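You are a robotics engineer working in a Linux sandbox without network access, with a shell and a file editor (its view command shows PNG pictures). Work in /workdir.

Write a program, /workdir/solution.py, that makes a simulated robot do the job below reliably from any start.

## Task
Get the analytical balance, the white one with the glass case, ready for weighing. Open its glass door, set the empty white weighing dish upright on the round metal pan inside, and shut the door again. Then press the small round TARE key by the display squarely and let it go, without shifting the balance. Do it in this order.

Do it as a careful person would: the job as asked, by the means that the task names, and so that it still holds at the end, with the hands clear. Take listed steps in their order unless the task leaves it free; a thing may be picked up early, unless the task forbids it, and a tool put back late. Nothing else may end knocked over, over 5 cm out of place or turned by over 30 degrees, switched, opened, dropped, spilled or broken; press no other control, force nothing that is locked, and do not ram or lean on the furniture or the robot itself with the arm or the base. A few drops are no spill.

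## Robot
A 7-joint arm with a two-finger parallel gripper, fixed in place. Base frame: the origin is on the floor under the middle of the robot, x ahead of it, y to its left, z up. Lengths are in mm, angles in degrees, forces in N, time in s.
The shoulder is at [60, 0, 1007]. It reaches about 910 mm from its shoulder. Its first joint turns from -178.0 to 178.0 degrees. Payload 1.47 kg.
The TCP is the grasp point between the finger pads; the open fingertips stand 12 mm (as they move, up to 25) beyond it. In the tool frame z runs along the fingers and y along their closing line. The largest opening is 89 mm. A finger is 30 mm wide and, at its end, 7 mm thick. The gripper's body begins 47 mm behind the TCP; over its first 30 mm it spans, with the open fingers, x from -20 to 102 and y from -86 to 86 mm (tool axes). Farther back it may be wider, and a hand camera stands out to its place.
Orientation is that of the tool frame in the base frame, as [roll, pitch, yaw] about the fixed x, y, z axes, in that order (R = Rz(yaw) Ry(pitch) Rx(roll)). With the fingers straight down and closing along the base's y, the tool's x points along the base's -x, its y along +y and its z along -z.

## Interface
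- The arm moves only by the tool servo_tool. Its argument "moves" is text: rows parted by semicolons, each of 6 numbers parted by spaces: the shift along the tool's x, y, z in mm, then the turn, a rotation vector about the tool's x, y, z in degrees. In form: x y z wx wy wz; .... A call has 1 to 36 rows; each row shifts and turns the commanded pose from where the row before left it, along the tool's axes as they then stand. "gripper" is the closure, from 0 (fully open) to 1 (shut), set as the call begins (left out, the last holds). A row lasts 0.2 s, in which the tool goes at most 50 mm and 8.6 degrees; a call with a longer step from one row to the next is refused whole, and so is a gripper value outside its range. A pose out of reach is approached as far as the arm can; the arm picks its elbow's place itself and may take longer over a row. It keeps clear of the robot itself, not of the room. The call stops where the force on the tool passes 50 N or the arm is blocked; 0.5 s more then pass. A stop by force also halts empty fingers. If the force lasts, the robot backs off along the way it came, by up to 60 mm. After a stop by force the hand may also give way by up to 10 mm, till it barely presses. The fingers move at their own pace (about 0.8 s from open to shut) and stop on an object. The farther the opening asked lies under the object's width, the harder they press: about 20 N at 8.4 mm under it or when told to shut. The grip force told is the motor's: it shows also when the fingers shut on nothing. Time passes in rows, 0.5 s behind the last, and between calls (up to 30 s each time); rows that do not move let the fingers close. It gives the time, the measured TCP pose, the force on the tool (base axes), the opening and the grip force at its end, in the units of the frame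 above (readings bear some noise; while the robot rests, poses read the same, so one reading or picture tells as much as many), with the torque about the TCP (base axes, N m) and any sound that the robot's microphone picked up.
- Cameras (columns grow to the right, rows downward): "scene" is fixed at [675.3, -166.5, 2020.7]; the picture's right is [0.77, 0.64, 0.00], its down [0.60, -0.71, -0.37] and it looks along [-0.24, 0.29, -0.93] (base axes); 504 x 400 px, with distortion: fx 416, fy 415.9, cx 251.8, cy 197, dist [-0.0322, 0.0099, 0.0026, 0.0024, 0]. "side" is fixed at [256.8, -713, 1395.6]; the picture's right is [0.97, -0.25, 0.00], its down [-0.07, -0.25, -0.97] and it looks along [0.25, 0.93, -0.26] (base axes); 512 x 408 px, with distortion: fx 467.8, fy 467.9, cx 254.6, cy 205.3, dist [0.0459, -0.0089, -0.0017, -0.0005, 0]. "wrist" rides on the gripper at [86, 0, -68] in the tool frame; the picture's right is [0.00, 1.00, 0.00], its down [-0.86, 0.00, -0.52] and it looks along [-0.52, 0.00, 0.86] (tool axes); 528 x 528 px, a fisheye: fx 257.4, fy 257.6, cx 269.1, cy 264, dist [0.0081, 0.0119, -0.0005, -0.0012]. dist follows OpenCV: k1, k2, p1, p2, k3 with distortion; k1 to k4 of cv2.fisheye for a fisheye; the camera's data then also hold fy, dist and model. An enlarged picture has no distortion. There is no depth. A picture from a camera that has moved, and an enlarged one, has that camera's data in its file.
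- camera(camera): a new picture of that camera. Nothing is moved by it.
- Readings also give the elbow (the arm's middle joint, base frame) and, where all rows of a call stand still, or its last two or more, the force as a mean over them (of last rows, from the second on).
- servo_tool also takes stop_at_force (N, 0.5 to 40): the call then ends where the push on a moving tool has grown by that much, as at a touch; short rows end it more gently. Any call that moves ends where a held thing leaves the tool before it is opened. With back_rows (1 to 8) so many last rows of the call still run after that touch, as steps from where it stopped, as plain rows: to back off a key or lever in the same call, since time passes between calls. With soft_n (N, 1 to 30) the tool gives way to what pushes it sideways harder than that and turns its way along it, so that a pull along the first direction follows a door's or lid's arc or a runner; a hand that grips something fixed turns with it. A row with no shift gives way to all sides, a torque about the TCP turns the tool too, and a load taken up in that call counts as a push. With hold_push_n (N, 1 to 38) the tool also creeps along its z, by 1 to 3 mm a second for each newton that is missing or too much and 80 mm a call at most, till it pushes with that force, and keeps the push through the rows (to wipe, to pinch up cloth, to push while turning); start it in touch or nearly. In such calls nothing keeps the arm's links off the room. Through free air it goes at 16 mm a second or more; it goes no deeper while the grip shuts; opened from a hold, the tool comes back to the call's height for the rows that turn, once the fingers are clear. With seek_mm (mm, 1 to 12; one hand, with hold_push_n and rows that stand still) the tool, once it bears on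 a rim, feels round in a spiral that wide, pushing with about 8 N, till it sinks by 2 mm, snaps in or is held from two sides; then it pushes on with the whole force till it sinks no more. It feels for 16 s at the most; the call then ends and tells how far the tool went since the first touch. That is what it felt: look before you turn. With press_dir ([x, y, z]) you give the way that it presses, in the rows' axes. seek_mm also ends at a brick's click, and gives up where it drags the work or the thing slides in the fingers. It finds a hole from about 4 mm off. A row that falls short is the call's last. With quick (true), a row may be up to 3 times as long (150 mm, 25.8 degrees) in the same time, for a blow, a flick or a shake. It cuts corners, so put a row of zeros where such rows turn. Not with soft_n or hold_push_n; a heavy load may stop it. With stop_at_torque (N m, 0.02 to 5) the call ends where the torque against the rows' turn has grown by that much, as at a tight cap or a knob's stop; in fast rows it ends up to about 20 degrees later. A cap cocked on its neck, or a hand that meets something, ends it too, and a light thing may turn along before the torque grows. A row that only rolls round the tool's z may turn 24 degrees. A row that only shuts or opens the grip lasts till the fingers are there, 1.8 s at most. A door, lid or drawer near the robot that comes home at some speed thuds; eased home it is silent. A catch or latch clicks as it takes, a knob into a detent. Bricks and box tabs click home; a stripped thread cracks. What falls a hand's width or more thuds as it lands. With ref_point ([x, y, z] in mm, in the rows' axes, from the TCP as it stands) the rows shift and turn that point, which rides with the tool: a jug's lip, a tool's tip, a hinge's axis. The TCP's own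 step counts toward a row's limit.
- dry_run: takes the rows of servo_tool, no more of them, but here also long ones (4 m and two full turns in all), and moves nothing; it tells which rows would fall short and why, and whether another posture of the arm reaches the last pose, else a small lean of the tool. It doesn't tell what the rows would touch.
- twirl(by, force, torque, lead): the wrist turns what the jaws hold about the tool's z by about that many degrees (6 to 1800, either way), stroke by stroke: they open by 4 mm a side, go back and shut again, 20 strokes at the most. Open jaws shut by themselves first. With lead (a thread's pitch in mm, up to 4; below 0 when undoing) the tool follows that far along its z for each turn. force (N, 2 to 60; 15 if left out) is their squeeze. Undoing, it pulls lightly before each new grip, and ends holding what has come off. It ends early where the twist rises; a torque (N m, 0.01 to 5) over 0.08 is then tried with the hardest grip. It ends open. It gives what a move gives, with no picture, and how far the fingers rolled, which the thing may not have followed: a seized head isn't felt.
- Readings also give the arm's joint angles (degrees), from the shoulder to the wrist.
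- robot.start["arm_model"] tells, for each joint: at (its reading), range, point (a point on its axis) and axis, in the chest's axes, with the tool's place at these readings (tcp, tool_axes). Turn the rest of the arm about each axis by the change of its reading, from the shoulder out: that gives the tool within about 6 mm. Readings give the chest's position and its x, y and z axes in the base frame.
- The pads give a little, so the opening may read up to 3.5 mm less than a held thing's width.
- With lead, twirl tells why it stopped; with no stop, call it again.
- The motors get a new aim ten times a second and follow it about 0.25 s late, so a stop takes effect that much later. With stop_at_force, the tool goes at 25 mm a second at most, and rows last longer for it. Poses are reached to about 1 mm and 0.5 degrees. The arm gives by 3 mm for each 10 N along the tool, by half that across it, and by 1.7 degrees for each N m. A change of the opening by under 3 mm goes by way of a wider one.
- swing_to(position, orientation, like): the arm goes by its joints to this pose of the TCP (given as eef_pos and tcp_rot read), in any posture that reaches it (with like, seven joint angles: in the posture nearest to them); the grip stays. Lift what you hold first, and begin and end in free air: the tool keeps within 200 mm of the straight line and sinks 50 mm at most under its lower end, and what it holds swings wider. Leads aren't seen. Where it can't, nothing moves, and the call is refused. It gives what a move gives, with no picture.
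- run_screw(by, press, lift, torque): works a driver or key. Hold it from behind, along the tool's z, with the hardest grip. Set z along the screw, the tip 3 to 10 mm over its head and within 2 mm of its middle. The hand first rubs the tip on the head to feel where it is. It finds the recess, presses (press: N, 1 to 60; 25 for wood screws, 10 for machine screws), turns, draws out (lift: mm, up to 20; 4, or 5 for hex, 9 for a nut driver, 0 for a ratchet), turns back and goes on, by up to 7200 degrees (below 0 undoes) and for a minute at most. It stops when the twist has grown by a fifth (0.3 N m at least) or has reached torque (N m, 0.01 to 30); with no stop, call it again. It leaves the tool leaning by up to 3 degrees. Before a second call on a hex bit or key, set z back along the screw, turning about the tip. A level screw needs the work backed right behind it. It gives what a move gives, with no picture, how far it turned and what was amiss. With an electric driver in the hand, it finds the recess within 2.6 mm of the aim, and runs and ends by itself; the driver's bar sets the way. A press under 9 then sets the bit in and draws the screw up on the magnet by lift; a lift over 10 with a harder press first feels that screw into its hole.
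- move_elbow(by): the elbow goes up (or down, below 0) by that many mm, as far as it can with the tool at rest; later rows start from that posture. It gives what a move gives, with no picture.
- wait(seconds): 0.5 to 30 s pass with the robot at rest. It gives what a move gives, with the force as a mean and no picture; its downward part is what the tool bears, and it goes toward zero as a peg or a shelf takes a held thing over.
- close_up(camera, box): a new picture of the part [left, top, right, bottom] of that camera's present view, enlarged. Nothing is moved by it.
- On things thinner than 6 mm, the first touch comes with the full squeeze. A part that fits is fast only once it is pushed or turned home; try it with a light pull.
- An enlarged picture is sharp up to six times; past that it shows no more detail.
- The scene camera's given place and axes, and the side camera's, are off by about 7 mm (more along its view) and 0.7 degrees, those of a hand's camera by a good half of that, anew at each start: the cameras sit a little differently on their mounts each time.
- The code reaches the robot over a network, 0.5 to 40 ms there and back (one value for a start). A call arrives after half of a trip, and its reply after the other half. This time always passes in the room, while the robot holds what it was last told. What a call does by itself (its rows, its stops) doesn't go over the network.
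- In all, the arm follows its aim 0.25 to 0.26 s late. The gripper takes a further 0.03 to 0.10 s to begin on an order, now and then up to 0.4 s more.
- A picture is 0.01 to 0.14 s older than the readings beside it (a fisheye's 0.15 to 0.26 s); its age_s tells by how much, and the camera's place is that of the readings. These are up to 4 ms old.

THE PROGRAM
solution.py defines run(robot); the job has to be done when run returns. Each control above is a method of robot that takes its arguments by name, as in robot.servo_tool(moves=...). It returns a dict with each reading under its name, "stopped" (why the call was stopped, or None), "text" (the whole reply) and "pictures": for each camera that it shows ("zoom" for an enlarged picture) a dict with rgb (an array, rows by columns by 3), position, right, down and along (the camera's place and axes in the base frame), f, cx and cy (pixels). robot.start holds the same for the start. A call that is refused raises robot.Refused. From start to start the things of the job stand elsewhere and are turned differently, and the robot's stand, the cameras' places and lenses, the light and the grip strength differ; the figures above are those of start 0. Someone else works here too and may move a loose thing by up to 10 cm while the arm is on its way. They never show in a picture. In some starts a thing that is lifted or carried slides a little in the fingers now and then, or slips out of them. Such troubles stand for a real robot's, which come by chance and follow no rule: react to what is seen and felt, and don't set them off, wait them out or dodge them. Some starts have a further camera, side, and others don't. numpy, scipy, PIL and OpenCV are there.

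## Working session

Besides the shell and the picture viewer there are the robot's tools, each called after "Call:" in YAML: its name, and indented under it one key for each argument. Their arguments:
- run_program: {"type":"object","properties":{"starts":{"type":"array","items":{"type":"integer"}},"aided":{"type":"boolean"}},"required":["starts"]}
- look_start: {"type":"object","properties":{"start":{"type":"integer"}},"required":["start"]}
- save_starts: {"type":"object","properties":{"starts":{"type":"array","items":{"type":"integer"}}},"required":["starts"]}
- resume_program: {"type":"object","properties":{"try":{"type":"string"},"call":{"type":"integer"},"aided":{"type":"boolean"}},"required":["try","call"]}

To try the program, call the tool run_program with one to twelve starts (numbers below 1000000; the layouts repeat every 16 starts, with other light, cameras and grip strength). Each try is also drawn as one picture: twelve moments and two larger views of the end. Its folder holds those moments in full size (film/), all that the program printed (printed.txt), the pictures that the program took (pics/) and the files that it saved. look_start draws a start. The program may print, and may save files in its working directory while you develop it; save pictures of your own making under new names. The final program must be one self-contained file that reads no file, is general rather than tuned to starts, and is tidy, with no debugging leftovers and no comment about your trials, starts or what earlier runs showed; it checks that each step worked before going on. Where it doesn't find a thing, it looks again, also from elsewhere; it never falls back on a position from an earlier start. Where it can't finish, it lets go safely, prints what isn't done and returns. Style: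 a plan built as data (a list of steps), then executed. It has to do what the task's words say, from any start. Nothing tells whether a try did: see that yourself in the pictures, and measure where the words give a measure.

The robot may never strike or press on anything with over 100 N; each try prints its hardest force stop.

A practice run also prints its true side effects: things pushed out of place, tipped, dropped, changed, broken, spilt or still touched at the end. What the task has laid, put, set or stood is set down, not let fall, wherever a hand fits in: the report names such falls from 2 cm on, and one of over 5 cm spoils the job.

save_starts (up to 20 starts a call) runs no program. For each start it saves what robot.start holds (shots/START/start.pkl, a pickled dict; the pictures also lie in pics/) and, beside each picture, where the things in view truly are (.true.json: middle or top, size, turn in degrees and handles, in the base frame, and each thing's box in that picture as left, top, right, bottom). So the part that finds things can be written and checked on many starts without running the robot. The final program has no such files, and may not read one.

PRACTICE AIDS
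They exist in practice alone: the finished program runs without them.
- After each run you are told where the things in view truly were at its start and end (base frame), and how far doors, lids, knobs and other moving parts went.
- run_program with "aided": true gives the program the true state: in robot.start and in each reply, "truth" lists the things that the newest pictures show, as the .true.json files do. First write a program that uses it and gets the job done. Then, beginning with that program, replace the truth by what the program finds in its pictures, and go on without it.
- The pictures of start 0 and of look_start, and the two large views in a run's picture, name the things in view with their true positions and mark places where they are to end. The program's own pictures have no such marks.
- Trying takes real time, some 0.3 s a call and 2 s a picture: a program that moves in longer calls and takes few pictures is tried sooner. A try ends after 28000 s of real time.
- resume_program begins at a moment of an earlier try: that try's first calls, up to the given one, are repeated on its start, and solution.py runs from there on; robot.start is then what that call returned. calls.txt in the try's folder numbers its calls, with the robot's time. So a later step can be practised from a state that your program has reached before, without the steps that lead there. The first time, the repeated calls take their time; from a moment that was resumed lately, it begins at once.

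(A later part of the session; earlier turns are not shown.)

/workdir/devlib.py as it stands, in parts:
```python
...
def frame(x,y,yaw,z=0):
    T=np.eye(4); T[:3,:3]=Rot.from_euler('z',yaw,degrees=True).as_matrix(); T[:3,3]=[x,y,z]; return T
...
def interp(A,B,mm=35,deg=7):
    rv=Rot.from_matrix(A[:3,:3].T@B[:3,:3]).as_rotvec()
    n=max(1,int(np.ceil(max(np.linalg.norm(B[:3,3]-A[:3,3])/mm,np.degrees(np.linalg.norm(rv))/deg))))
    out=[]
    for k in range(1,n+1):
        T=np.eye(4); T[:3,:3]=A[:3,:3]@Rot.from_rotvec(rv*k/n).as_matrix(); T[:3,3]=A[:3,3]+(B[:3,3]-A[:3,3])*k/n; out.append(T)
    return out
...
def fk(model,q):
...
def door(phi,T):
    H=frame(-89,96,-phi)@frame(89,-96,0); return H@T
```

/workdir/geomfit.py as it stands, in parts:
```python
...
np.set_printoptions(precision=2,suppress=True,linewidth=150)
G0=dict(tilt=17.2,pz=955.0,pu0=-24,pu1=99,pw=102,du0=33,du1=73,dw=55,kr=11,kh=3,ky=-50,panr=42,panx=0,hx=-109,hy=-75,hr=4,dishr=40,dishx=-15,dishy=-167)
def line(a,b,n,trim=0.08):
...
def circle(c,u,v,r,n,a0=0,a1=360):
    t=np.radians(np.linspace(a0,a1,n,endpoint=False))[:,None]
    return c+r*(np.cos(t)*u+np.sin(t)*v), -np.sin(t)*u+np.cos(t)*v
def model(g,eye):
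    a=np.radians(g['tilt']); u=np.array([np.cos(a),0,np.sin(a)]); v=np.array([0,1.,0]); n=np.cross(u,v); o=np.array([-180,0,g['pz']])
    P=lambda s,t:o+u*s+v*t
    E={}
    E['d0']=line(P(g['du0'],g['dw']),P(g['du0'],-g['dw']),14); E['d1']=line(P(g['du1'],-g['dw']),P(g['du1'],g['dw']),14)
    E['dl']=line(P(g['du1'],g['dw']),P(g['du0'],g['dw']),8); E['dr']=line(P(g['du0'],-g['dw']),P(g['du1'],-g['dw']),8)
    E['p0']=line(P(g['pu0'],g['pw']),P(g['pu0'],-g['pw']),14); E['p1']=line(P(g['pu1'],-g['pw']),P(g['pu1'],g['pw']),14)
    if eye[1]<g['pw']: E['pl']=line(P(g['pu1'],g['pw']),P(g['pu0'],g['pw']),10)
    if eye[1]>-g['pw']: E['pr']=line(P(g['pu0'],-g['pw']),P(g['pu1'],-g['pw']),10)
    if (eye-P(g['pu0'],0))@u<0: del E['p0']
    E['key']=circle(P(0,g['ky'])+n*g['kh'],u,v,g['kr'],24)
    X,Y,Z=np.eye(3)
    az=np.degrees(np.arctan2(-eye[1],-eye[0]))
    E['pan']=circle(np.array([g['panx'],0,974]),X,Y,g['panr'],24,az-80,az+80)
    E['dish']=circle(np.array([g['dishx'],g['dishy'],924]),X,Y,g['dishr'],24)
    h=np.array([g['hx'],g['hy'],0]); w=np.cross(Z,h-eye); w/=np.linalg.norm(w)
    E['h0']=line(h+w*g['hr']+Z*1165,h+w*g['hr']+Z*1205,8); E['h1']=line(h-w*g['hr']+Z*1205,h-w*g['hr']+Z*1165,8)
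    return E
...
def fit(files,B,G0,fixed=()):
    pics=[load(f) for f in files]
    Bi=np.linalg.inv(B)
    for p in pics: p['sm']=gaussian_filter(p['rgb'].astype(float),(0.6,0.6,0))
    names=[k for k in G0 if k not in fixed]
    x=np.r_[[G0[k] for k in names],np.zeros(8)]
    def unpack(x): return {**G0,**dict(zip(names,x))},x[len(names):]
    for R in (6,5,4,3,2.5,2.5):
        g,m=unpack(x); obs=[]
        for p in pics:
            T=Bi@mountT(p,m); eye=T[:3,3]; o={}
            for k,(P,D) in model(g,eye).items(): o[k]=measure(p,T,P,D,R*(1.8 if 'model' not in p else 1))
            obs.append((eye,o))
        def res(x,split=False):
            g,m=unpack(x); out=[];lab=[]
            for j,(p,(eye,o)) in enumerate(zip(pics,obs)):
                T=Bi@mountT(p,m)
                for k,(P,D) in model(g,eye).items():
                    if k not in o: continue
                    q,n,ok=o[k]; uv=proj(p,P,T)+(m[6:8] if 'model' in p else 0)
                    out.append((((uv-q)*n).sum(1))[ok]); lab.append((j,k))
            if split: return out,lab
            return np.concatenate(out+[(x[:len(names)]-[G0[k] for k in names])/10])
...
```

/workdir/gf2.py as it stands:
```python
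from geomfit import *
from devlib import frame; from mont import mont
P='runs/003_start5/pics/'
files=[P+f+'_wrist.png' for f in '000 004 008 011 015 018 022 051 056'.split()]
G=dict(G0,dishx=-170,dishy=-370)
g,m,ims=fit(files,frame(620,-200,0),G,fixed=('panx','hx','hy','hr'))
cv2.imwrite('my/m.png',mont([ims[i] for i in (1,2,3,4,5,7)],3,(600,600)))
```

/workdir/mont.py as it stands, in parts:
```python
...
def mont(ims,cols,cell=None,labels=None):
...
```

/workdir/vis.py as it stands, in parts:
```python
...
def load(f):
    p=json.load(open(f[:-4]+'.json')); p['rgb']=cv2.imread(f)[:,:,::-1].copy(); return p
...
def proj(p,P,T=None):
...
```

View /workdir/my/m.png

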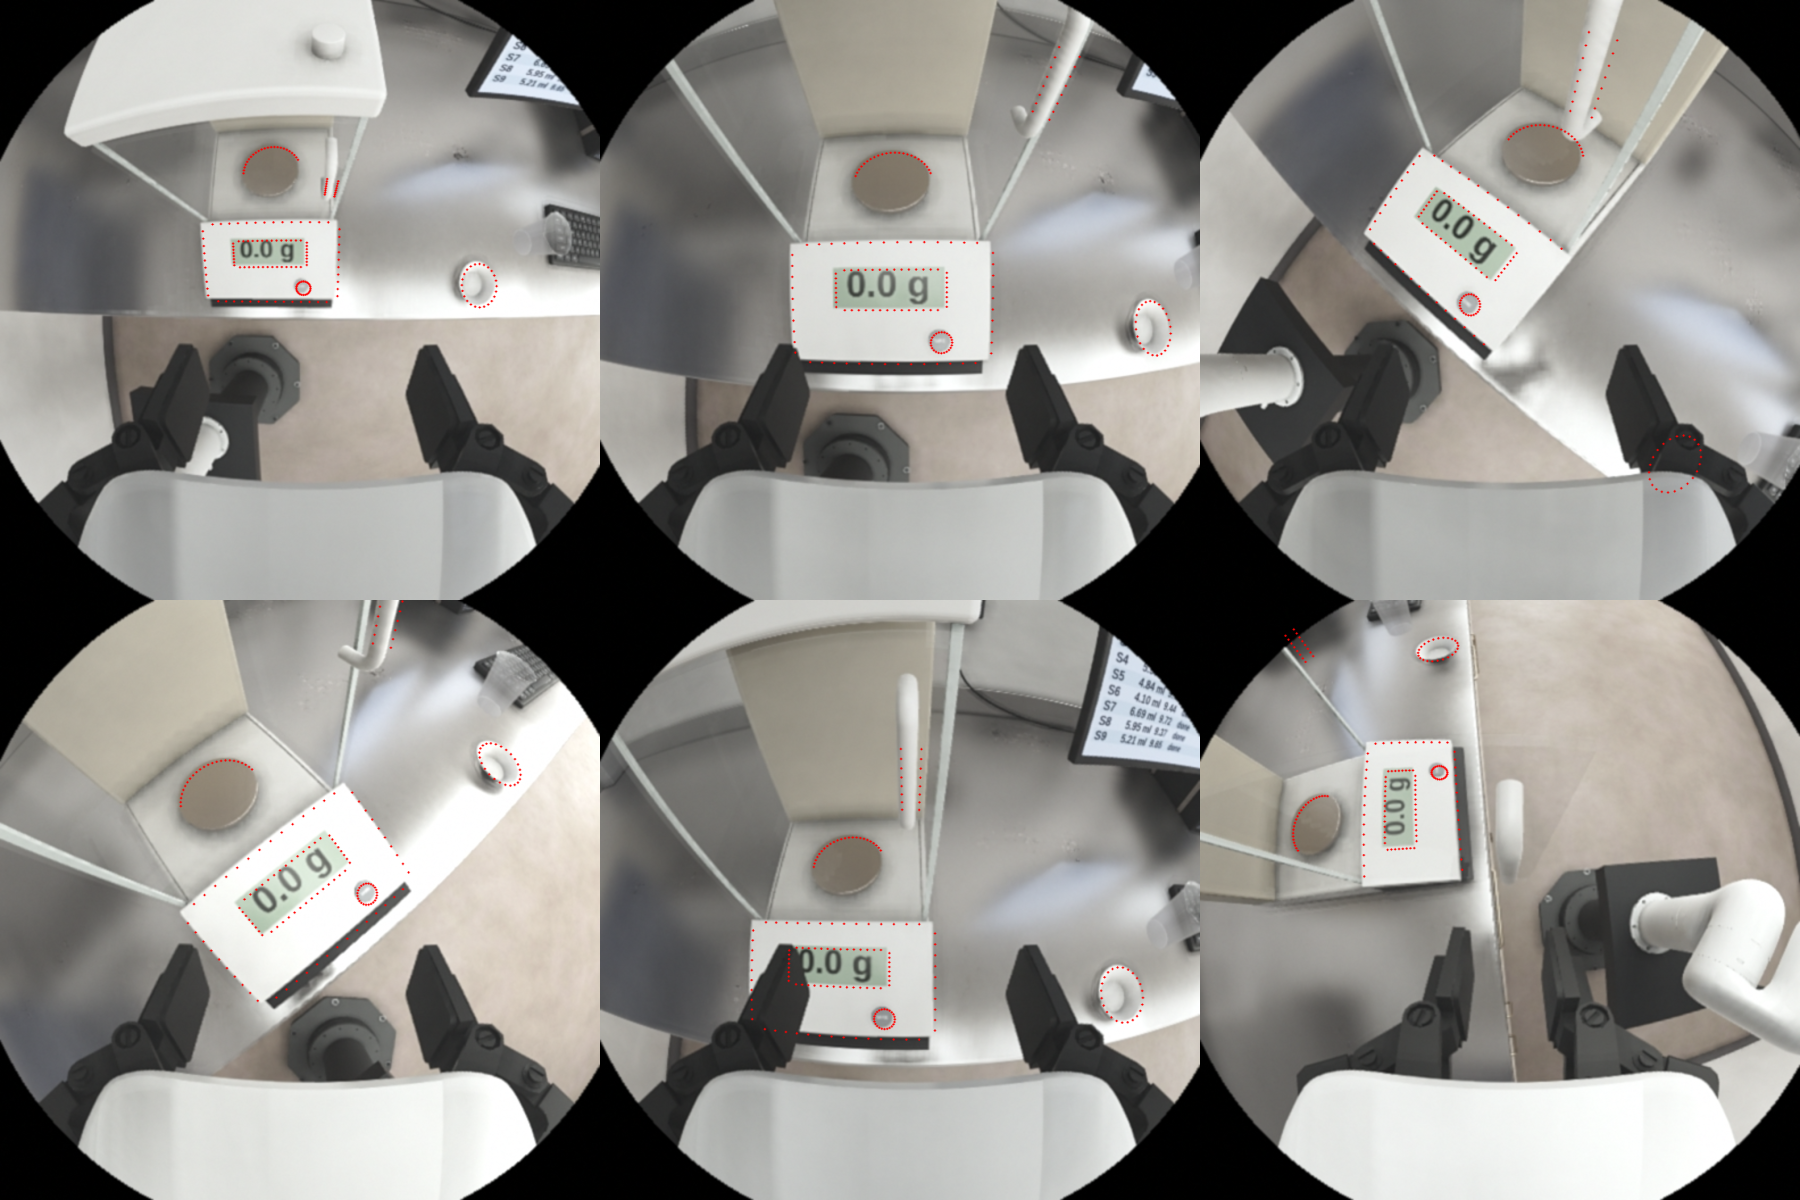

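```bash
cd /workdir; sed -i "s/uv=proj(p,P,T)+(m\[6:8\] if 'model' in p else 0)/uv=proj(p,P,T)/" geomfit.py; sed -i 's/for R in (6,5,4,3,2.5,2.5)/for R in (9,7,5,4,3,2.5,2.5)/' geomfit.py; sed -i "s/fixed=('panx','hx','hy','hr')/fixed=('panx',)/; s/ 051 056//" gf2.py; sed -i 's/(1,2,3,4,5,7)/(1,2,3,4,5,6)/' gf2.py; python3 gf2.py
```

```text
Traceback (most recent call last):
  File "/workdir/gf2.py", line 6, in <module>
    g,m,ims=fit(files,frame(620,-200,0),G,fixed=('panx',))
            ~~~^^^^^^^^^^^^^^^^^^^^^^^^^^^^^^^^^^^^^^^^^^^
  File "/workdir/geomfit.py", line 73, in fit
    x=least_squares(res,x,loss='cauchy',f_scale=R/6).x
      ~~~~~~~~~~~~~^^^^^^^^^^^^^^^^^^^^^^^^^^^^^^^^^
ValueError: could not broadcast input array from shape (1131,) into shape (1183,)
```

```bash
cd /workdir; python3 - <<'E'
s=open('geomfit.py').read()
s=s.replace("if eye[1]<g['pw']","if eye[1]<101").replace("if eye[1]>-g['pw']","if eye[1]>-101").replace("if (eye-P(g['pu0'],0))@u<0","if (eye-[-202,0,950])@[.954,0,.3]<0")
s=s.replace("pz=955.0,pu0=-24,pu1=99,pw=102,du0=33,du1=73","pz=956.5,pu0=-23,pu1=98,pw=101.5,du0=32.3,du1=72.3").replace("kh=3,","kh=2,")
open('geomfit.py','w').write(s)
E
python3 gf2.py
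```

```text
{'tilt': 18.08, 'pz': 955.84, 'pu0': -22.04, 'pu1': 98.91, 'pw': 102.16, 'du0': 32.26, 'du1': 72.14, 'dw': 55.11, 'kr': 10.98, 'kh': 1.92, 'ky': -50.23, 'panr': 44.96, 'panx': 0.0, 'hx': -109.59, 'hy': -75.45, 'hr': 4.04, 'dishr': 39.75, 'dishx': -170.12, 'dishy': -370.15}
mount [-3.45e-01  3.04e+00 -5.67e+00 -1.76e-01 -2.60e-01 -1.43e-01 -2.09e+11  1.74e+11]
/000_wrist.png d0:14/0.56 d1:14/-0.30 dl:8/0.25 dr:8/-0.23 p1:14/-0.10 pl:10/0.11 pr:10/-0.45 key:24/0.16 pan:24/-0.01 dish:24/-0.00 h0:7/-1.71 h1:8/0.18
/004_wrist.png d0:12/0.11 d1:12/0.28 dl:8/0.05 dr:8/0.14 p0:14/0.19 p1:14/-0.33 pl:10/0.24 pr:10/-0.16 key:24/0.11 pan:24/-0.17 dish:23/-0.09 h0:4/0.52 h1:8/-0.16
/008_wrist.png d0:13/-0.21 d1:14/-0.11 dl:8/0.06 dr:8/-0.31 p0:14/-0.31 p1:14/0.15 pl:9/0.29 pr:10/-0.45 key:24/0.02 pan:24/0.10 dish:23/-0.01 h0:8/-0.52
/011_wrist.png d0:14/-0.12 d1:14/0.06 dl:8/-0.19 dr:8/0.20 p0:14/-0.01 p1:14/0.19 pl:10/0.09 key:24/-0.08 pan:22/0.06 dish:1/1.34 h0:5/0.17 h1:8/0.04
/015_wrist.png d0:13/0.32 d1:14/-0.03 dl:8/0.39 dr:8/-0.09 p0:14/0.23 p1:14/-0.08 pl:10/0.56 pr:8/-0.40 key:24/0.02 pan:24/0.05 dish:24/0.05 h0:4/0.16 h1:4/-0.13
/018_wrist.png d0:11/0.12 d1:14/-0.08 dr:8/-0.11 p0:10/-0.21 p1:14/-0.04 pl:8/0.24 pr:10/-0.27 key:24/0.00 pan:24/0.05 dish:24/-0.06 h0:8/-0.13 h1:8/-0.16
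/022_wrist.png d0:10/-0.36 d1:14/0.31 dl:8/0.17 dr:8/-0.18 p0:10/0.04 p1:13/0.08 pl:10/0.34 pr:10/-0.04 key:24/-0.03 pan:18/-0.33 dish:22/0.09 h0:7/0.19 h1:8/0.15
```

View /workdir/my/m.png

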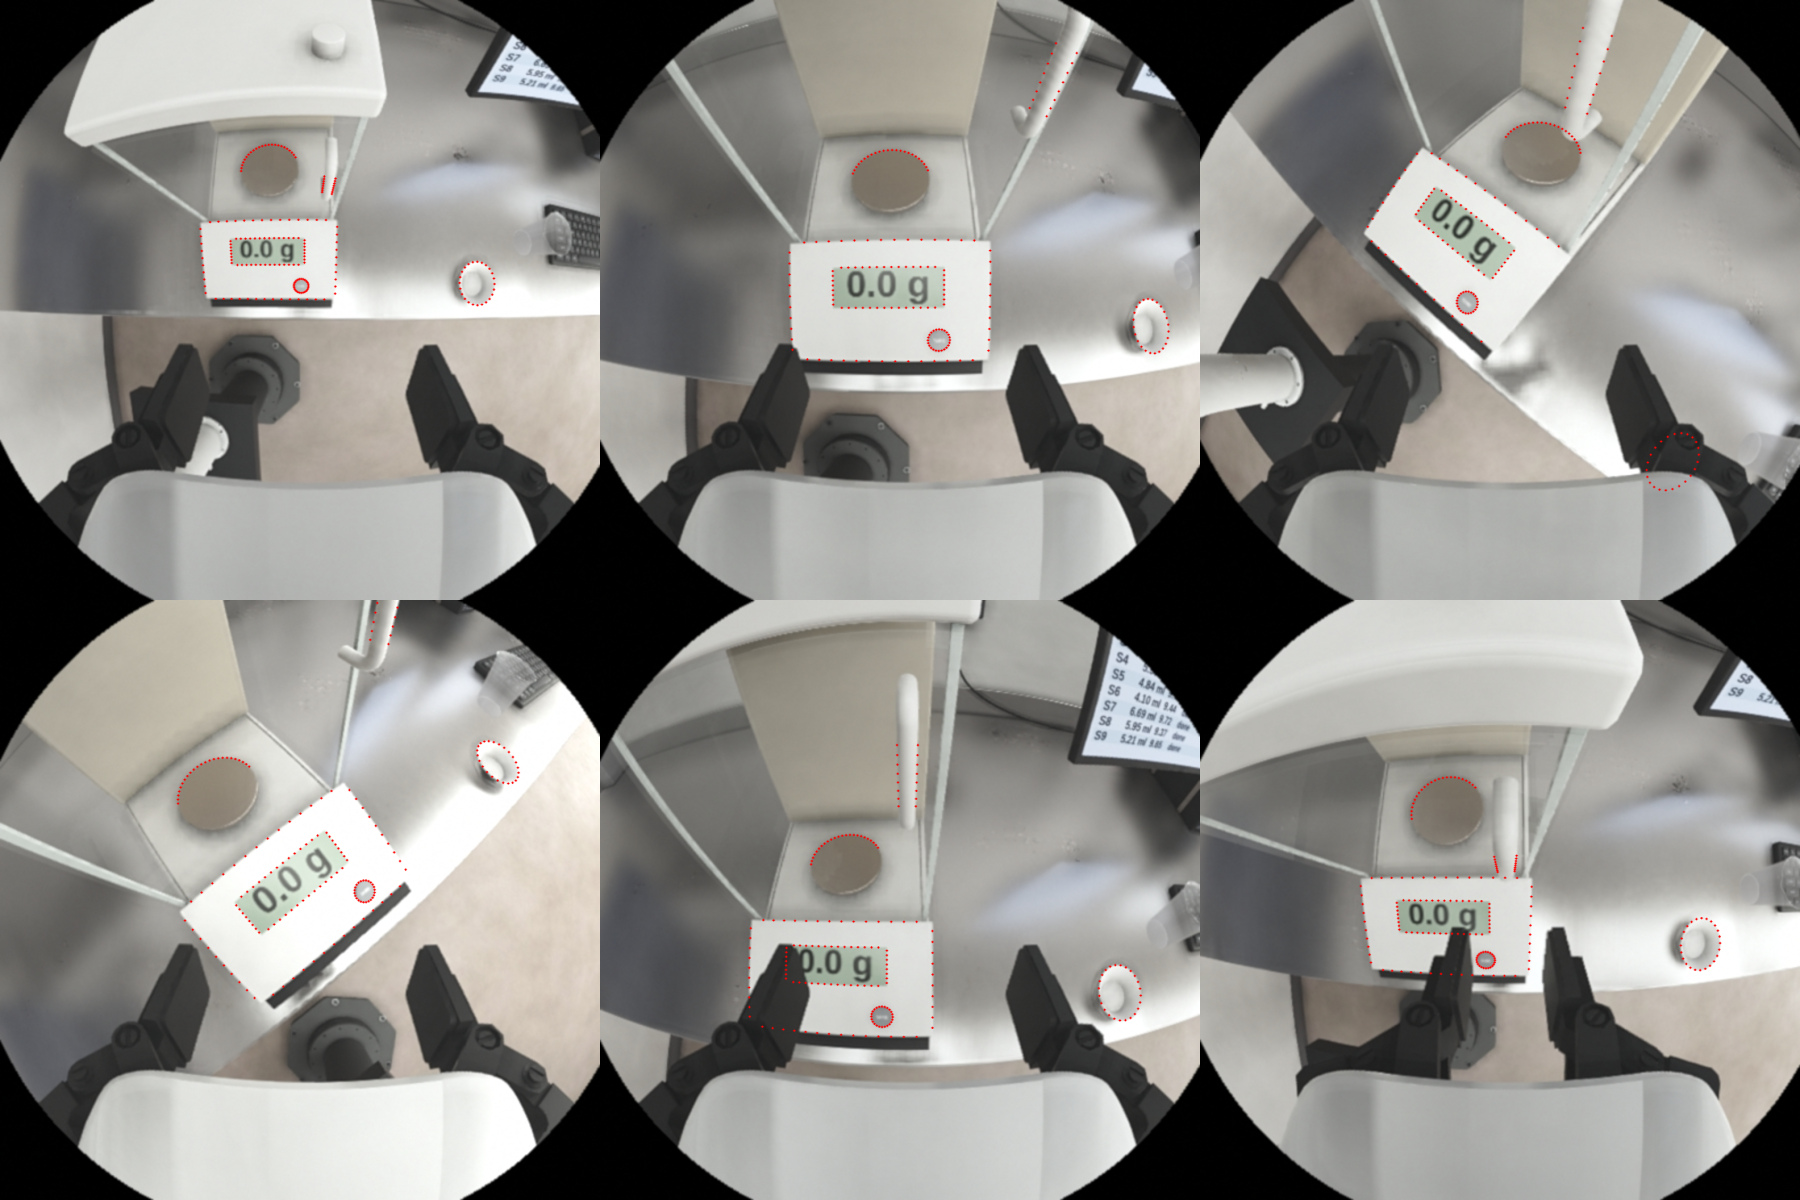

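```bash
cd /workdir; cat > armfit.py <<'E'
from vis import *; from devlib import *; from mont import mont
def spheres(model,q):
    T,p,a=fk(model,q)
    S,E,W=p[1],p[3],p[5]; out=[]
    def seg(A,B,r0,r1,n,c):
        for t in np.linspace(0,1,n): out.append((A+(B-A)*t,r0+(r1-r0)*t,c))
    z=T[:3,2]; F=p[6]; K=F-97*z
    seg(K+z*0,K+z*110,44,40,5,0)
    seg(W+a[5]*35,W-a[5]*20,44,44,3,1)
    seg(W+a[5]*20,K,44,44,3,1)
    seg(W-a[5]*50,W-a[5]*50,44,44,1,2)
    seg(W-a[5]*62-a[4]*20,W-a[5]*55-a[4]*100,36,36,3,2)
    seg(W-a[5]*30-a[4]*140,W-a[4]*180,40,46,2,2)
    seg(W-a[4]*200,W-a[4]*320,46,50,4,3)
    seg(E+a[3]*55,E-a[3]*55,52,52,3,4)
    return out
if __name__=='__main__':
    cases=[(5,'runs/003_start5/pics/087_side.png',[15.1, 2.0, -37.7, 118.5, 32.6, 27.5, -46.6]),(5,'runs/003_start5/pics/088_scene.png',[15.1, 2.0, -37.7, 118.5, 32.6, 27.5, -46.6]),
    (5,'runs/003_start5/pics/082_scene.png',[-1.8, -33.5, -29.4, 148.4, 6.4, 28.2, -36.3]),(5,'runs/003_start5/pics/069_side.png',[-30.2, 46.9, -53.2, 81.1, 78.2, 73.4, -99.6]),
    (3,'runs/002_start3/pics/025_side.png',[-1.1, -36.4, 7.7, 132.3, 2.9, 66.9, -85.0]),(3,'runs/002_start3/pics/021_side.png',[7.6, -38.9, -28.4, 155.9, 48.0, 22.3, -81.7])]
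    ims=[]
    for s,f,q in cases:
        m=pickle.load(open(f'shots/{s}/start.pkl','rb'))['arm_model']; p=load(f); k=4
        print(fk(m,q)[0][:3,3])
        im=cv2.resize(p['rgb'][:,:,::-1],None,fx=k,fy=k,interpolation=cv2.INTER_CUBIC); uvs=[]
        im=np.clip((im.astype(float)-60)*1.3,0,255).astype(np.uint8)
        for c,r,col in spheres(m,q):
            uv=proj(p,c)[0]; d=(c-p['position'])@p['along']; uvs.append(uv)
            cv2.circle(im,tuple(int(v) for v in uv*k),int(r*p['f']/d*k),[(0,0,255),(0,160,0),(255,0,0),(0,160,255),(255,0,255)][col],1,cv2.LINE_AA)
        uvs=np.array(uvs)*k; lo=np.maximum(uvs.min(0)-150,0).astype(int); hi=(uvs.max(0)+150).astype(int)
        ims.append(im[lo[1]:hi[1],lo[0]:hi[0]])
    cv2.imwrite('my/m.png',mont(ims,3,(640,520)))
E
python3 armfit.py
```

```text
[ 620.04445725 -205.24592916 1031.98659016]
[ 620.04445725 -205.24592916 1031.98659016]
[ 448.90412203 -198.34290708 1028.75385743]
[ 450.15009867 -569.94024247  927.60190641]
[ 420.04501027   49.69535781 1100.11938737]
[ 469.38569335  -99.7871948  1029.30164961]
```

View /workdir/my/m.png

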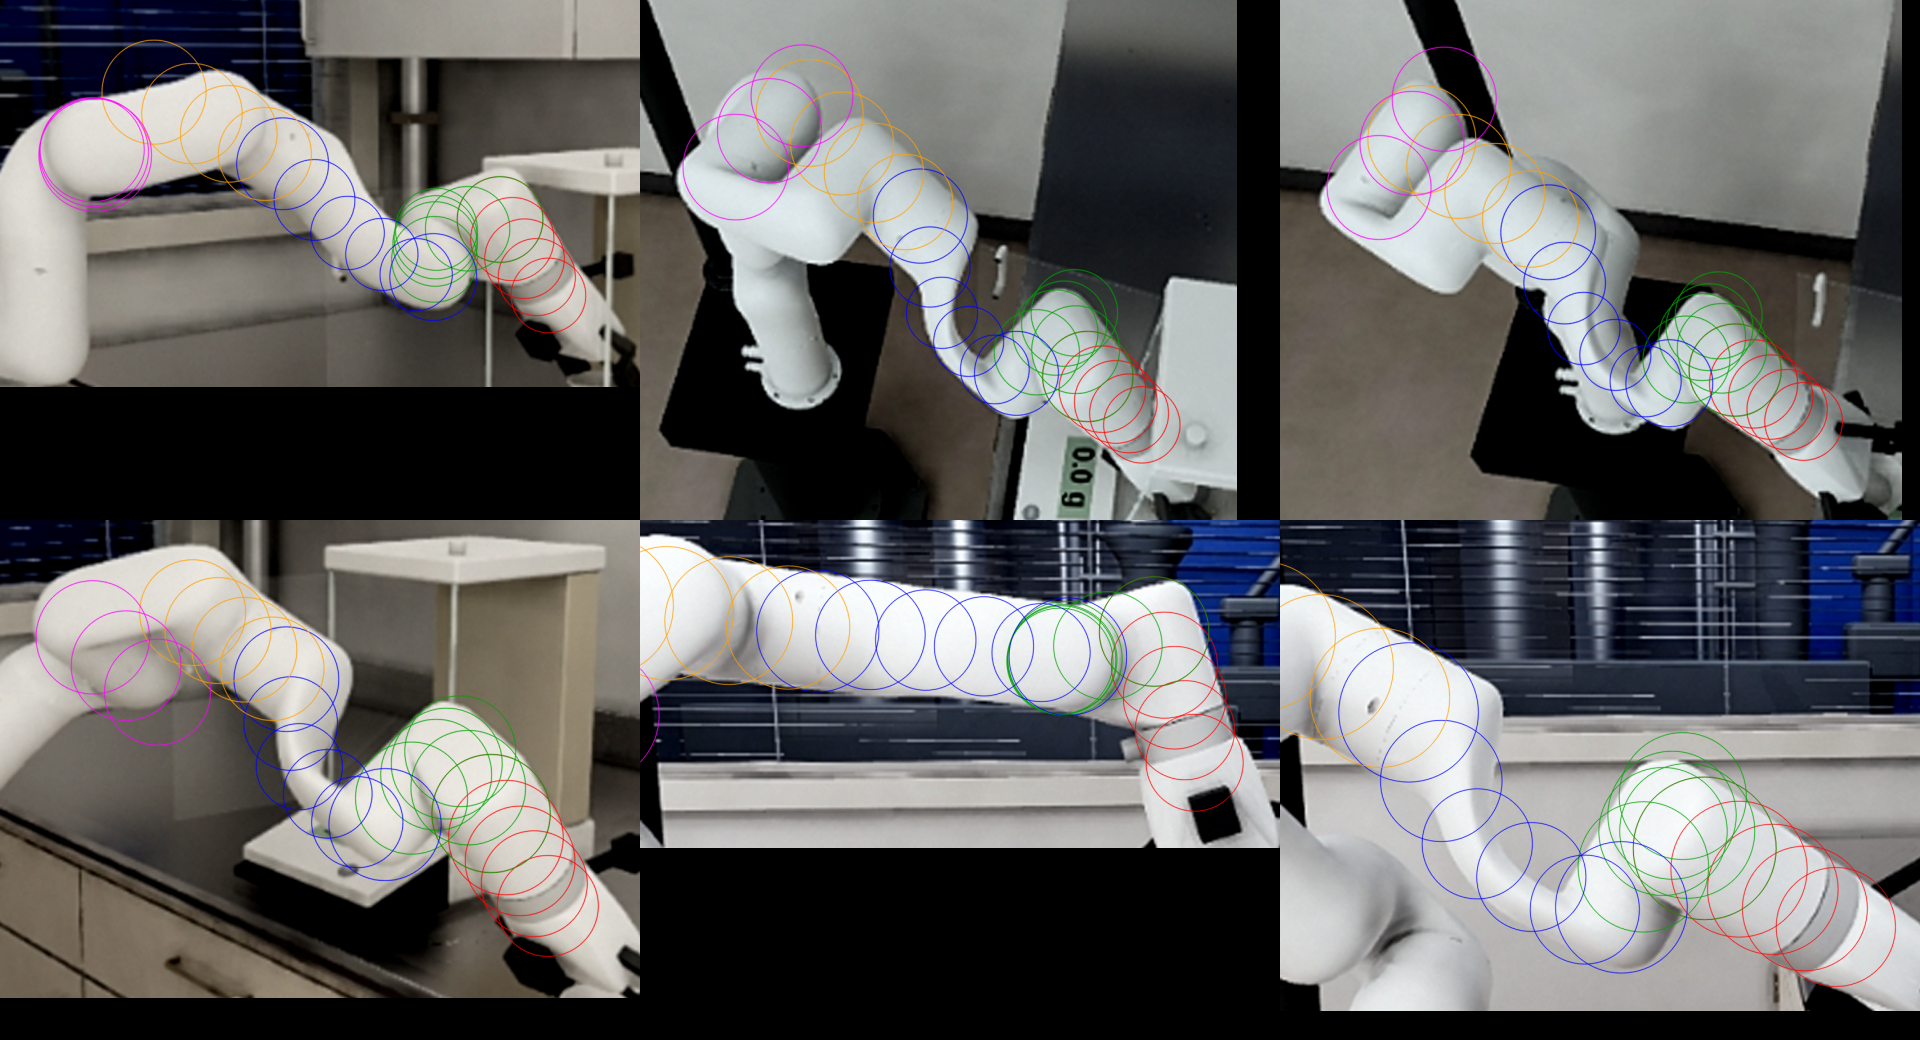

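```bash
cd /workdir; cat > kin.py <<'E'
from armfit import *
import re
np.set_printoptions(precision=1,suppress=True,linewidth=170)
def boxd(P,lo,hi):
    d=np.maximum(np.array(lo)-P,P-np.array(hi)); return np.linalg.norm(np.maximum(d,0),axis=-1)+np.minimum(d.max(-1),0)
def jac(m,q):
    T,p,a=fk(m,q); return T,np.r_[np.cross(a,T[:3,3]-p).T,a.T]
def track(m,q,G,w=np.ones(7)):
    q=np.array(q,float)
    for T1 in interp(fk(m,q)[0],G,8,2):
        for _ in range(2):
            T,J=jac(m,q); e=np.r_[T1[:3,3]-T[:3,3],Rot.from_matrix(T1[:3,:3]@T[:3,:3].T).as_rotvec()]
            q+=np.degrees(w*(np.linalg.pinv(J*w)@e))
    return q
if __name__=='__main__':
    m=pickle.load(open('shots/5/start.pkl','rb'))['arm_model']; B=frame(620,-200,0)
    L=[(l.split()[0],eval(re.search(r'q (\[.*\])',l).group(1))) for l in open('runs/003_start5/printed.txt') if ' q [' in l]
    for (t0,q0),(t1,q1) in zip(L[:45],L[1:]):
        q=track(m,q0,fk(m,q1)[0])
        S=spheres(m,q1); P=np.array([s[0] for s in S]); r=np.array([s[1] for s in S])
        D=np.linalg.inv(B@door(100,np.eye(4))); d=boxd(P@D[:3,:3].T+D[:3,3],[-90,-100,990],[-86,96,1245])-r
        print(t1.ljust(8),np.array(q1),'pinv err',q-q1,'door',d.min().round(),d.argmin())
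E
python3 kin.py
```

```text
v2       [-13.7 -44.5 -23.9 142.1  12.9  42.4 -43.1] pinv err [-0.3  0.1  0.2 -0.   0.3  0.  -0.2] door 110.0 4
v3       [ 40.3 -17.3 -88.9  97.1  22.9  83.2 -91.8] pinv err [ 0.1  1.7 -1.2 -0.1  1.7  0.7 -1.2] door 224.0 21
v4       [-37.1 -46.   14.6 144.2  -0.8  42.   17.5] pinv err [-0.2 -0.   0.1  0.   0.2 -0.  -0.1] door -22.0 3
v5       [  6.6 -46.5 -44.4 140.7  11.   26.3 -49.8] pinv err [-0.1  0.1  0.1 -0.   0.2  0.  -0.1] door 135.0 5
pre      [  5.4 -23.9 -38.9 110.    5.5  59.8 -36.7] pinv err [ 0.2 -0.1 -0.1  0.  -0.1 -0.   0.1] door 147.0 5
at       [  8.  -17.3 -40.3 105.9   9.2  58.1 -36.6] pinv err [ 0.2 -0.1 -0.2  0.  -0.1 -0.   0.1] door 136.0 5
shut     [  8.  -17.3 -40.4 105.9   9.2  58.  -36.7] pinv err [-0.  0.  0. -0.  0.  0. -0.] door 137.0 5
door2    [  6.5 -18.9 -38.3 107.6   6.9  56.8 -33.3] pinv err [ 0.1 -0.  -0.1  0.  -0.  -0.   0. ] door 132.0 5
door5    [  4.4 -21.2 -35.6 110.1   3.9  55.5 -28.8] pinv err [ 0. -0. -0.  0. -0. -0.  0.] door 125.0 5
door10   [  0.7 -24.7 -31.3 113.9  -0.3  54.3 -21.5] pinv err [ 0.1 -0.  -0.1 -0.  -0.1  0.   0. ] door 116.0 5
door20   [ -6.5 -30.7 -22.8 120.3  -7.3  53.2  -7.2] pinv err [ 0.1 -0.  -0.1 -0.  -0.1  0.   0.1] door 101.0 5
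door35   [-15.9 -37.8 -10.7 126.6 -14.2  56.3  13.2] pinv err [ 0.1 -0.  -0.1 -0.  -0.1  0.   0.1] door 79.0 4
door50   [-22.9 -43.2   0.8 129.4 -17.1  62.9  31.8] pinv err [ 0.1  0.  -0.1 -0.  -0.1  0.   0.1] door 41.0 4
door65   [-28.4 -45.1  12.5 127.8 -17.3  72.6  49.5] pinv err [ 0.  0. -0. -0. -0.  0.  0.] door 19.0 4
door80   [-33.9 -43.1  23.9 122.  -15.8  83.6  66. ] pinv err [-0. -0.  0.  0.  0. -0. -0.] door 36.0 4
door90   [-38.6 -39.4  31.8 115.7 -14.5  91.6  77.1] pinv err [-0.1 -0.   0.   0.   0.  -0.  -0. ] door 60.0 4
door96   [-41.9 -36.5  36.9 111.4 -14.   96.3  84. ] pinv err [-0.1 -0.1  0.1  0.   0.1 -0.  -0.1] door 75.0 4
open     [-41.9 -36.6  37.  111.3 -13.9  96.4  84.1] pinv err [ 0.  0. -0. -0. -0.  0.  0.] door 77.0 4
back     [-42.1 -35.6  41.6 108.3 -12.4  99.4  87.8] pinv err [-0.1 -0.1  0.1  0.   0.1 -0.  -0.1] door 108.0 4
up       [  1.5 -25.6 -40.8  86.1   7.6  84.1 -39.7] pinv err [ 8.5 -3.6 -3.   0.1 -6.1 -0.4  4.2] door 264.0 4
side     [-63.   50.4 -48.9  17.8  78.8 103.9 -64.5] pinv err [ 4.4 -2.2 -4.8  6.7  1.3 -0.1 -2.9] door 163.0 20
above    [-31.7  42.6 -56.   73.1  73.3  80.3 -91.3] pinv err [ -51.9   42.5    9.1 -104.5   12.2   12.3   40.8] door 47.0 21
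above    [-29.7  45.1 -55.1  79.6  76.6  75.8 -97.2] pinv err [-0.4 -0.4  0.8  0.  -0.5 -0.4  0.1] door 35.0 21
down     [-30.2  46.9 -53.2  81.1  78.2  73.4 -99.6] pinv err [ 0.3  0.3 -0.5 -0.   0.4  0.3 -0.1] door 34.0 21
grip     [-30.2  46.9 -53.2  81.1  78.2  73.4 -99.6] pinv err [ 0.  0.  0.  0.  0. -0.  0.] door 34.0 21
lift     [-31.5  42.7 -56.8  71.7  72.8  81.4 -90.4] pinv err [-0.1 -0.1  0.3  0.  -0.2 -0.1  0. ] door 47.0 21
front    [ -1.8 -33.5 -29.4 148.4   6.4  28.2 -36.3] pinv err [-2.3  0.7  2.2 -0.1  2.9  0.2 -2.1] door 45.0 5
in       [ 15.1   2.  -37.7 118.5  32.6  27.5 -46.6] pinv err [ 1.1  0.  -1.2 -0.   0.1  0.  -0.1] door -12.0 5
lower    [ 14.6   3.8 -36.7 120.6  38.7  24.6 -52. ] pinv err [ 0.2  0.  -0.2 -0.   0.   0.  -0. ] door -16.0 5
touch    [ 14.6   4.5 -36.3 120.6  39.6  24.5 -53. ] pinv err [ 0.1  0.  -0.1 -0.   0.   0.  -0. ] door -20.0 5
open     [ 14.7   4.6 -36.1 120.9  39.4  24.2 -52.7] pinv err [ 0.1  0.  -0.1 -0.   0.   0.  -0. ] door -22.0 5
up       [ 15.1   1.6 -36.6 118.8  31.6  27.3 -45.7] pinv err [ 0.4  0.  -0.4 -0.   0.   0.  -0. ] door -20.0 5
out      [ -0.2 -35.3 -30.3 143.8   2.8  34.3 -32.9] pinv err [-1.4  0.5  1.2 -0.   1.6  0.1 -1.2] door 52.0 5
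up       [-44.1 -15.9  50.6  70.7 -26.9 123.3  86.4] pinv err [-20.6 -10.3   4.4   1.2  11.3  -4.5 -10.5] door 199.0 4
pre      [-34.6 -32.1  38.2 108.1 -15.8 101.2  92.1] pinv err [-0.4 -0.2  0.2  0.   0.2 -0.1 -0.2] door 108.0 4
at       [-34.4 -33.3  33.3 111.2 -17.7  97.4  87.8] pinv err [-0. -0.  0.  0.  0. -0. -0.] door 75.0 4
shut     [-34.4 -33.4  33.3 111.2 -17.7  97.6  87.8] pinv err [-0. -0.  0.  0.  0. -0. -0.] door 75.0 4
door50   [-16.5 -42.5  -2.8 128.9 -21.   63.5  34.9] pinv err [-0.9  0.   0.6  0.   0.6 -0.2 -0.5] door 39.0 4
door10   [  7.9 -26.3 -35.7 113.8  -4.   54.4 -18.9] pinv err [-0.1  0.   0.1  0.   0.1 -0.  -0. ] door 113.0 5
door5    [ 11.9 -23.4 -40.4 110.4   0.1  55.5 -26.2] pinv err [ 0.1 -0.  -0.1  0.  -0.1 -0.   0. ] door 122.0 5
door3    [ 13.7 -21.7 -42.6 108.4   2.2  56.7 -29.5] pinv err [ 0.1 -0.  -0.1  0.  -0.1 -0.   0.1] door 128.0 5
door2    [ 14.5 -21.  -43.5 107.7   3.   56.7 -30.8] pinv err [-0.  0.  0. -0.  0.  0. -0.] door 129.0 5
door1    [ 15.1 -20.5 -44.2 107.2   3.8  57.1 -31.9] pinv err [ 0.1 -0.  -0.   0.  -0.  -0.   0. ] door 130.0 5
door0    [ 15.9 -19.9 -45.4 106.3   4.8  57.9 -33.7] pinv err [ 0. -0. -0.  0. -0. -0.  0.] door 134.0 5
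door0    [ 16.  -19.6 -45.7 106.    4.9  58.2 -34. ] pinv err [ 0. -0. -0.  0. -0. -0.  0.] door 135.0 5
```

Call:
save_starts:
  starts: [16,17,18,19,20,21,22,23,24,25,26,27,28,29,30,31]

```text
shots/16: start.pkl, pics/000_scene.true.json, pics/000_wrist.true.json, pics/000_side.true.json
shots/17: start.pkl, pics/000_scene.true.json, pics/000_wrist.true.json, pics/000_side.true.json
shots/18: start.pkl, pics/000_scene.true.json, pics/000_wrist.true.json, pics/000_side.true.json
shots/19: start.pkl, pics/000_scene.true.json, pics/000_wrist.true.json, pics/000_side.true.json
shots/20: start.pkl, pics/000_scene.true.json, pics/000_wrist.true.json, pics/000_side.true.json
shots/21: start.pkl, pics/000_scene.true.json, pics/000_wrist.true.json, pics/000_side.true.json
shots/22: start.pkl, pics/000_scene.true.json, pics/000_wrist.true.json, pics/000_side.true.json
shots/23: start.pkl, pics/000_scene.true.json, pics/000_wrist.true.json, pics/000_side.true.json
shots/24: start.pkl, pics/000_scene.true.json, pics/000_wrist.true.json, pics/000_side.true.json
shots/25: start.pkl, pics/000_scene.true.json, pics/000_wrist.true.json, pics/000_side.true.json
shots/26: start.pkl, pics/000_scene.true.json, pics/000_wrist.true.json, pics/000_side.true.json
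shots/27: start.pkl, pics/000_scene.true.json, pics/000_wrist.true.json, pics/000_side.true.json
shots/28: start.pkl, pics/000_scene.true.json, pics/000_wrist.true.json, pics/000_side.true.json
shots/29: start.pkl, pics/000_scene.true.json, pics/000_wrist.true.json, pics/000_side.true.json
shots/30: start.pkl, pics/000_scene.true.json, pics/000_wrist.true.json, pics/000_side.true.json
shots/31: start.pkl, pics/000_scene.true.json, pics/000_wrist.true.json, pics/000_side.true.json
```

```bash
cd /workdir; cat > topdown.py <<'E'
from vis import *; from devlib import *; from mont import mont; import glob
def truth(s):
    T={}
    for f in glob.glob(f'shots/{s}/pics/*.true.json'):
        for t in json.load(open(f))['things']: T[t['name']]=t
    p=T['analytical balance pan']; return frame(p['top'][0],p['top'][1],p['yaw']),T
if __name__=='__main__':
    ims=[]
    for s in range(32):
        B,T=truth(s); Bi=np.linalg.inv(B)
        print(s,'shoulder',(Bi@[60,0,0,1])[:2].round(),{k:(Bi@[*t['centre'],1])[:3].round().tolist() for k,t in T.items() if 'balance' not in k})
        if s>=16: continue
        p=load(f'shots/{s}/pics/000_scene.png')
        xs=np.arange(400,-400,-2.5); ys=np.arange(300,-850,-2.5); Y,X=np.meshgrid(ys,xs)
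        P=np.c_[X.ravel(),Y.ravel(),np.full(X.size,900),np.ones(X.size)]@B.T
        uv=proj(p,P[:,:3]).reshape(*X.shape,2).astype(np.float32)
        im=cv2.remap(p['rgb'][:,:,::-1],uv[...,0],uv[...,1],cv2.INTER_CUBIC)
        for x in range(-300,400,100):
            for y in range(-800,300,100): cv2.circle(im,(int((300-y)/2.5),int((400-x)/2.5)),2 if x and y else 3,(0,0,255) if x and y else (255,0,0),-1)
        ims.append(im)
    cv2.imwrite('my/m.png',mont(ims,4,labels=range(16)))
E
python3 topdown.py
```

```text
0 shoulder [-627.    8.] {'weighing dish': [-200.0, -473.0, 912.0]}
1 shoulder [-628.  107.] {'weighing dish': [-124.0, -344.0, 912.0]}
2 shoulder [-670.   90.] {'weighing dish': [-155.0, -267.0, 912.0]}
3 shoulder [-560. -100.] {'weighing dish': [-15.0, -167.0, 912.0]}
4 shoulder [-610.  150.] {'weighing dish': [-89.0, -247.0, 912.0]}
5 shoulder [-560.  200.] {'weighing dish': [-170.0, -370.0, 912.0]}
6 shoulder [-528.  107.] {'weighing dish': [-86.0, -240.0, 912.0]}
7 shoulder [-578.   57.] {'weighing dish': [-27.0, -314.0, 912.0]}
8 shoulder [-610.   50.] {'weighing dish': [-172.0, -176.0, 912.0]}
9 shoulder [-578.  158.] {'weighing dish': [-120.0, -275.0, 912.0]}
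10 shoulder [-578.  158.] {'weighing dish': [-52.0, -278.0, 912.0]}
11 shoulder [-670.   90.] {'weighing dish': [-167.0, -238.0, 912.0]}
12 shoulder [-620.  140.] {'weighing dish': [-90.0, -192.0, 912.0]}
13 shoulder [-620.  140.] {'weighing dish': [-183.0, -263.0, 912.0]}
14 shoulder [-627.  158.] {'weighing dish': [-199.0, -233.0, 912.0]}
15 shoulder [-628.  107.] {'weighing dish': [-103.0, -210.0, 912.0]}
16 shoulder [-627.    8.] {'weighing dish': [-200.0, -473.0, 912.0]}
17 shoulder [-628.  107.] {'weighing dish': [-124.0, -344.0, 912.0]}
18 shoulder [-670.   90.] {'weighing dish': [-155.0, -267.0, 912.0]}
19 shoulder [-560. -100.] {'weighing dish': [-15.0, -167.0, 912.0]}
20 shoulder [-610.  150.] {'weighing dish': [-89.0, -247.0, 912.0]}
21 shoulder [-560.  200.] {'weighing dish': [-170.0, -370.0, 912.0]}
22 shoulder [-528.  107.] {'weighing dish': [-86.0, -240.0, 912.0]}
23 shoulder [-578.   57.] {'weighing dish': [-28.0, -315.0, 912.0]}
24 shoulder [-610.   50.] {'weighing dish': [-172.0, -176.0, 912.0]}Traceback (most recent call last):
  File "/workdir/topdown.py", line 10, in <module>
    B,T=truth(s); Bi=np.linalg.inv(B)
        ~~~~~^^^
  File "/workdir/topdown.py", line 6, in truth
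    p=T['analytical balance pan']; return frame(p['top'][0],p['top'][1],p['yaw']),T
      ~^^^^^^^^^^^^^^^^^^^^^^^^^^
KeyError: 'analytical balance pan'
```

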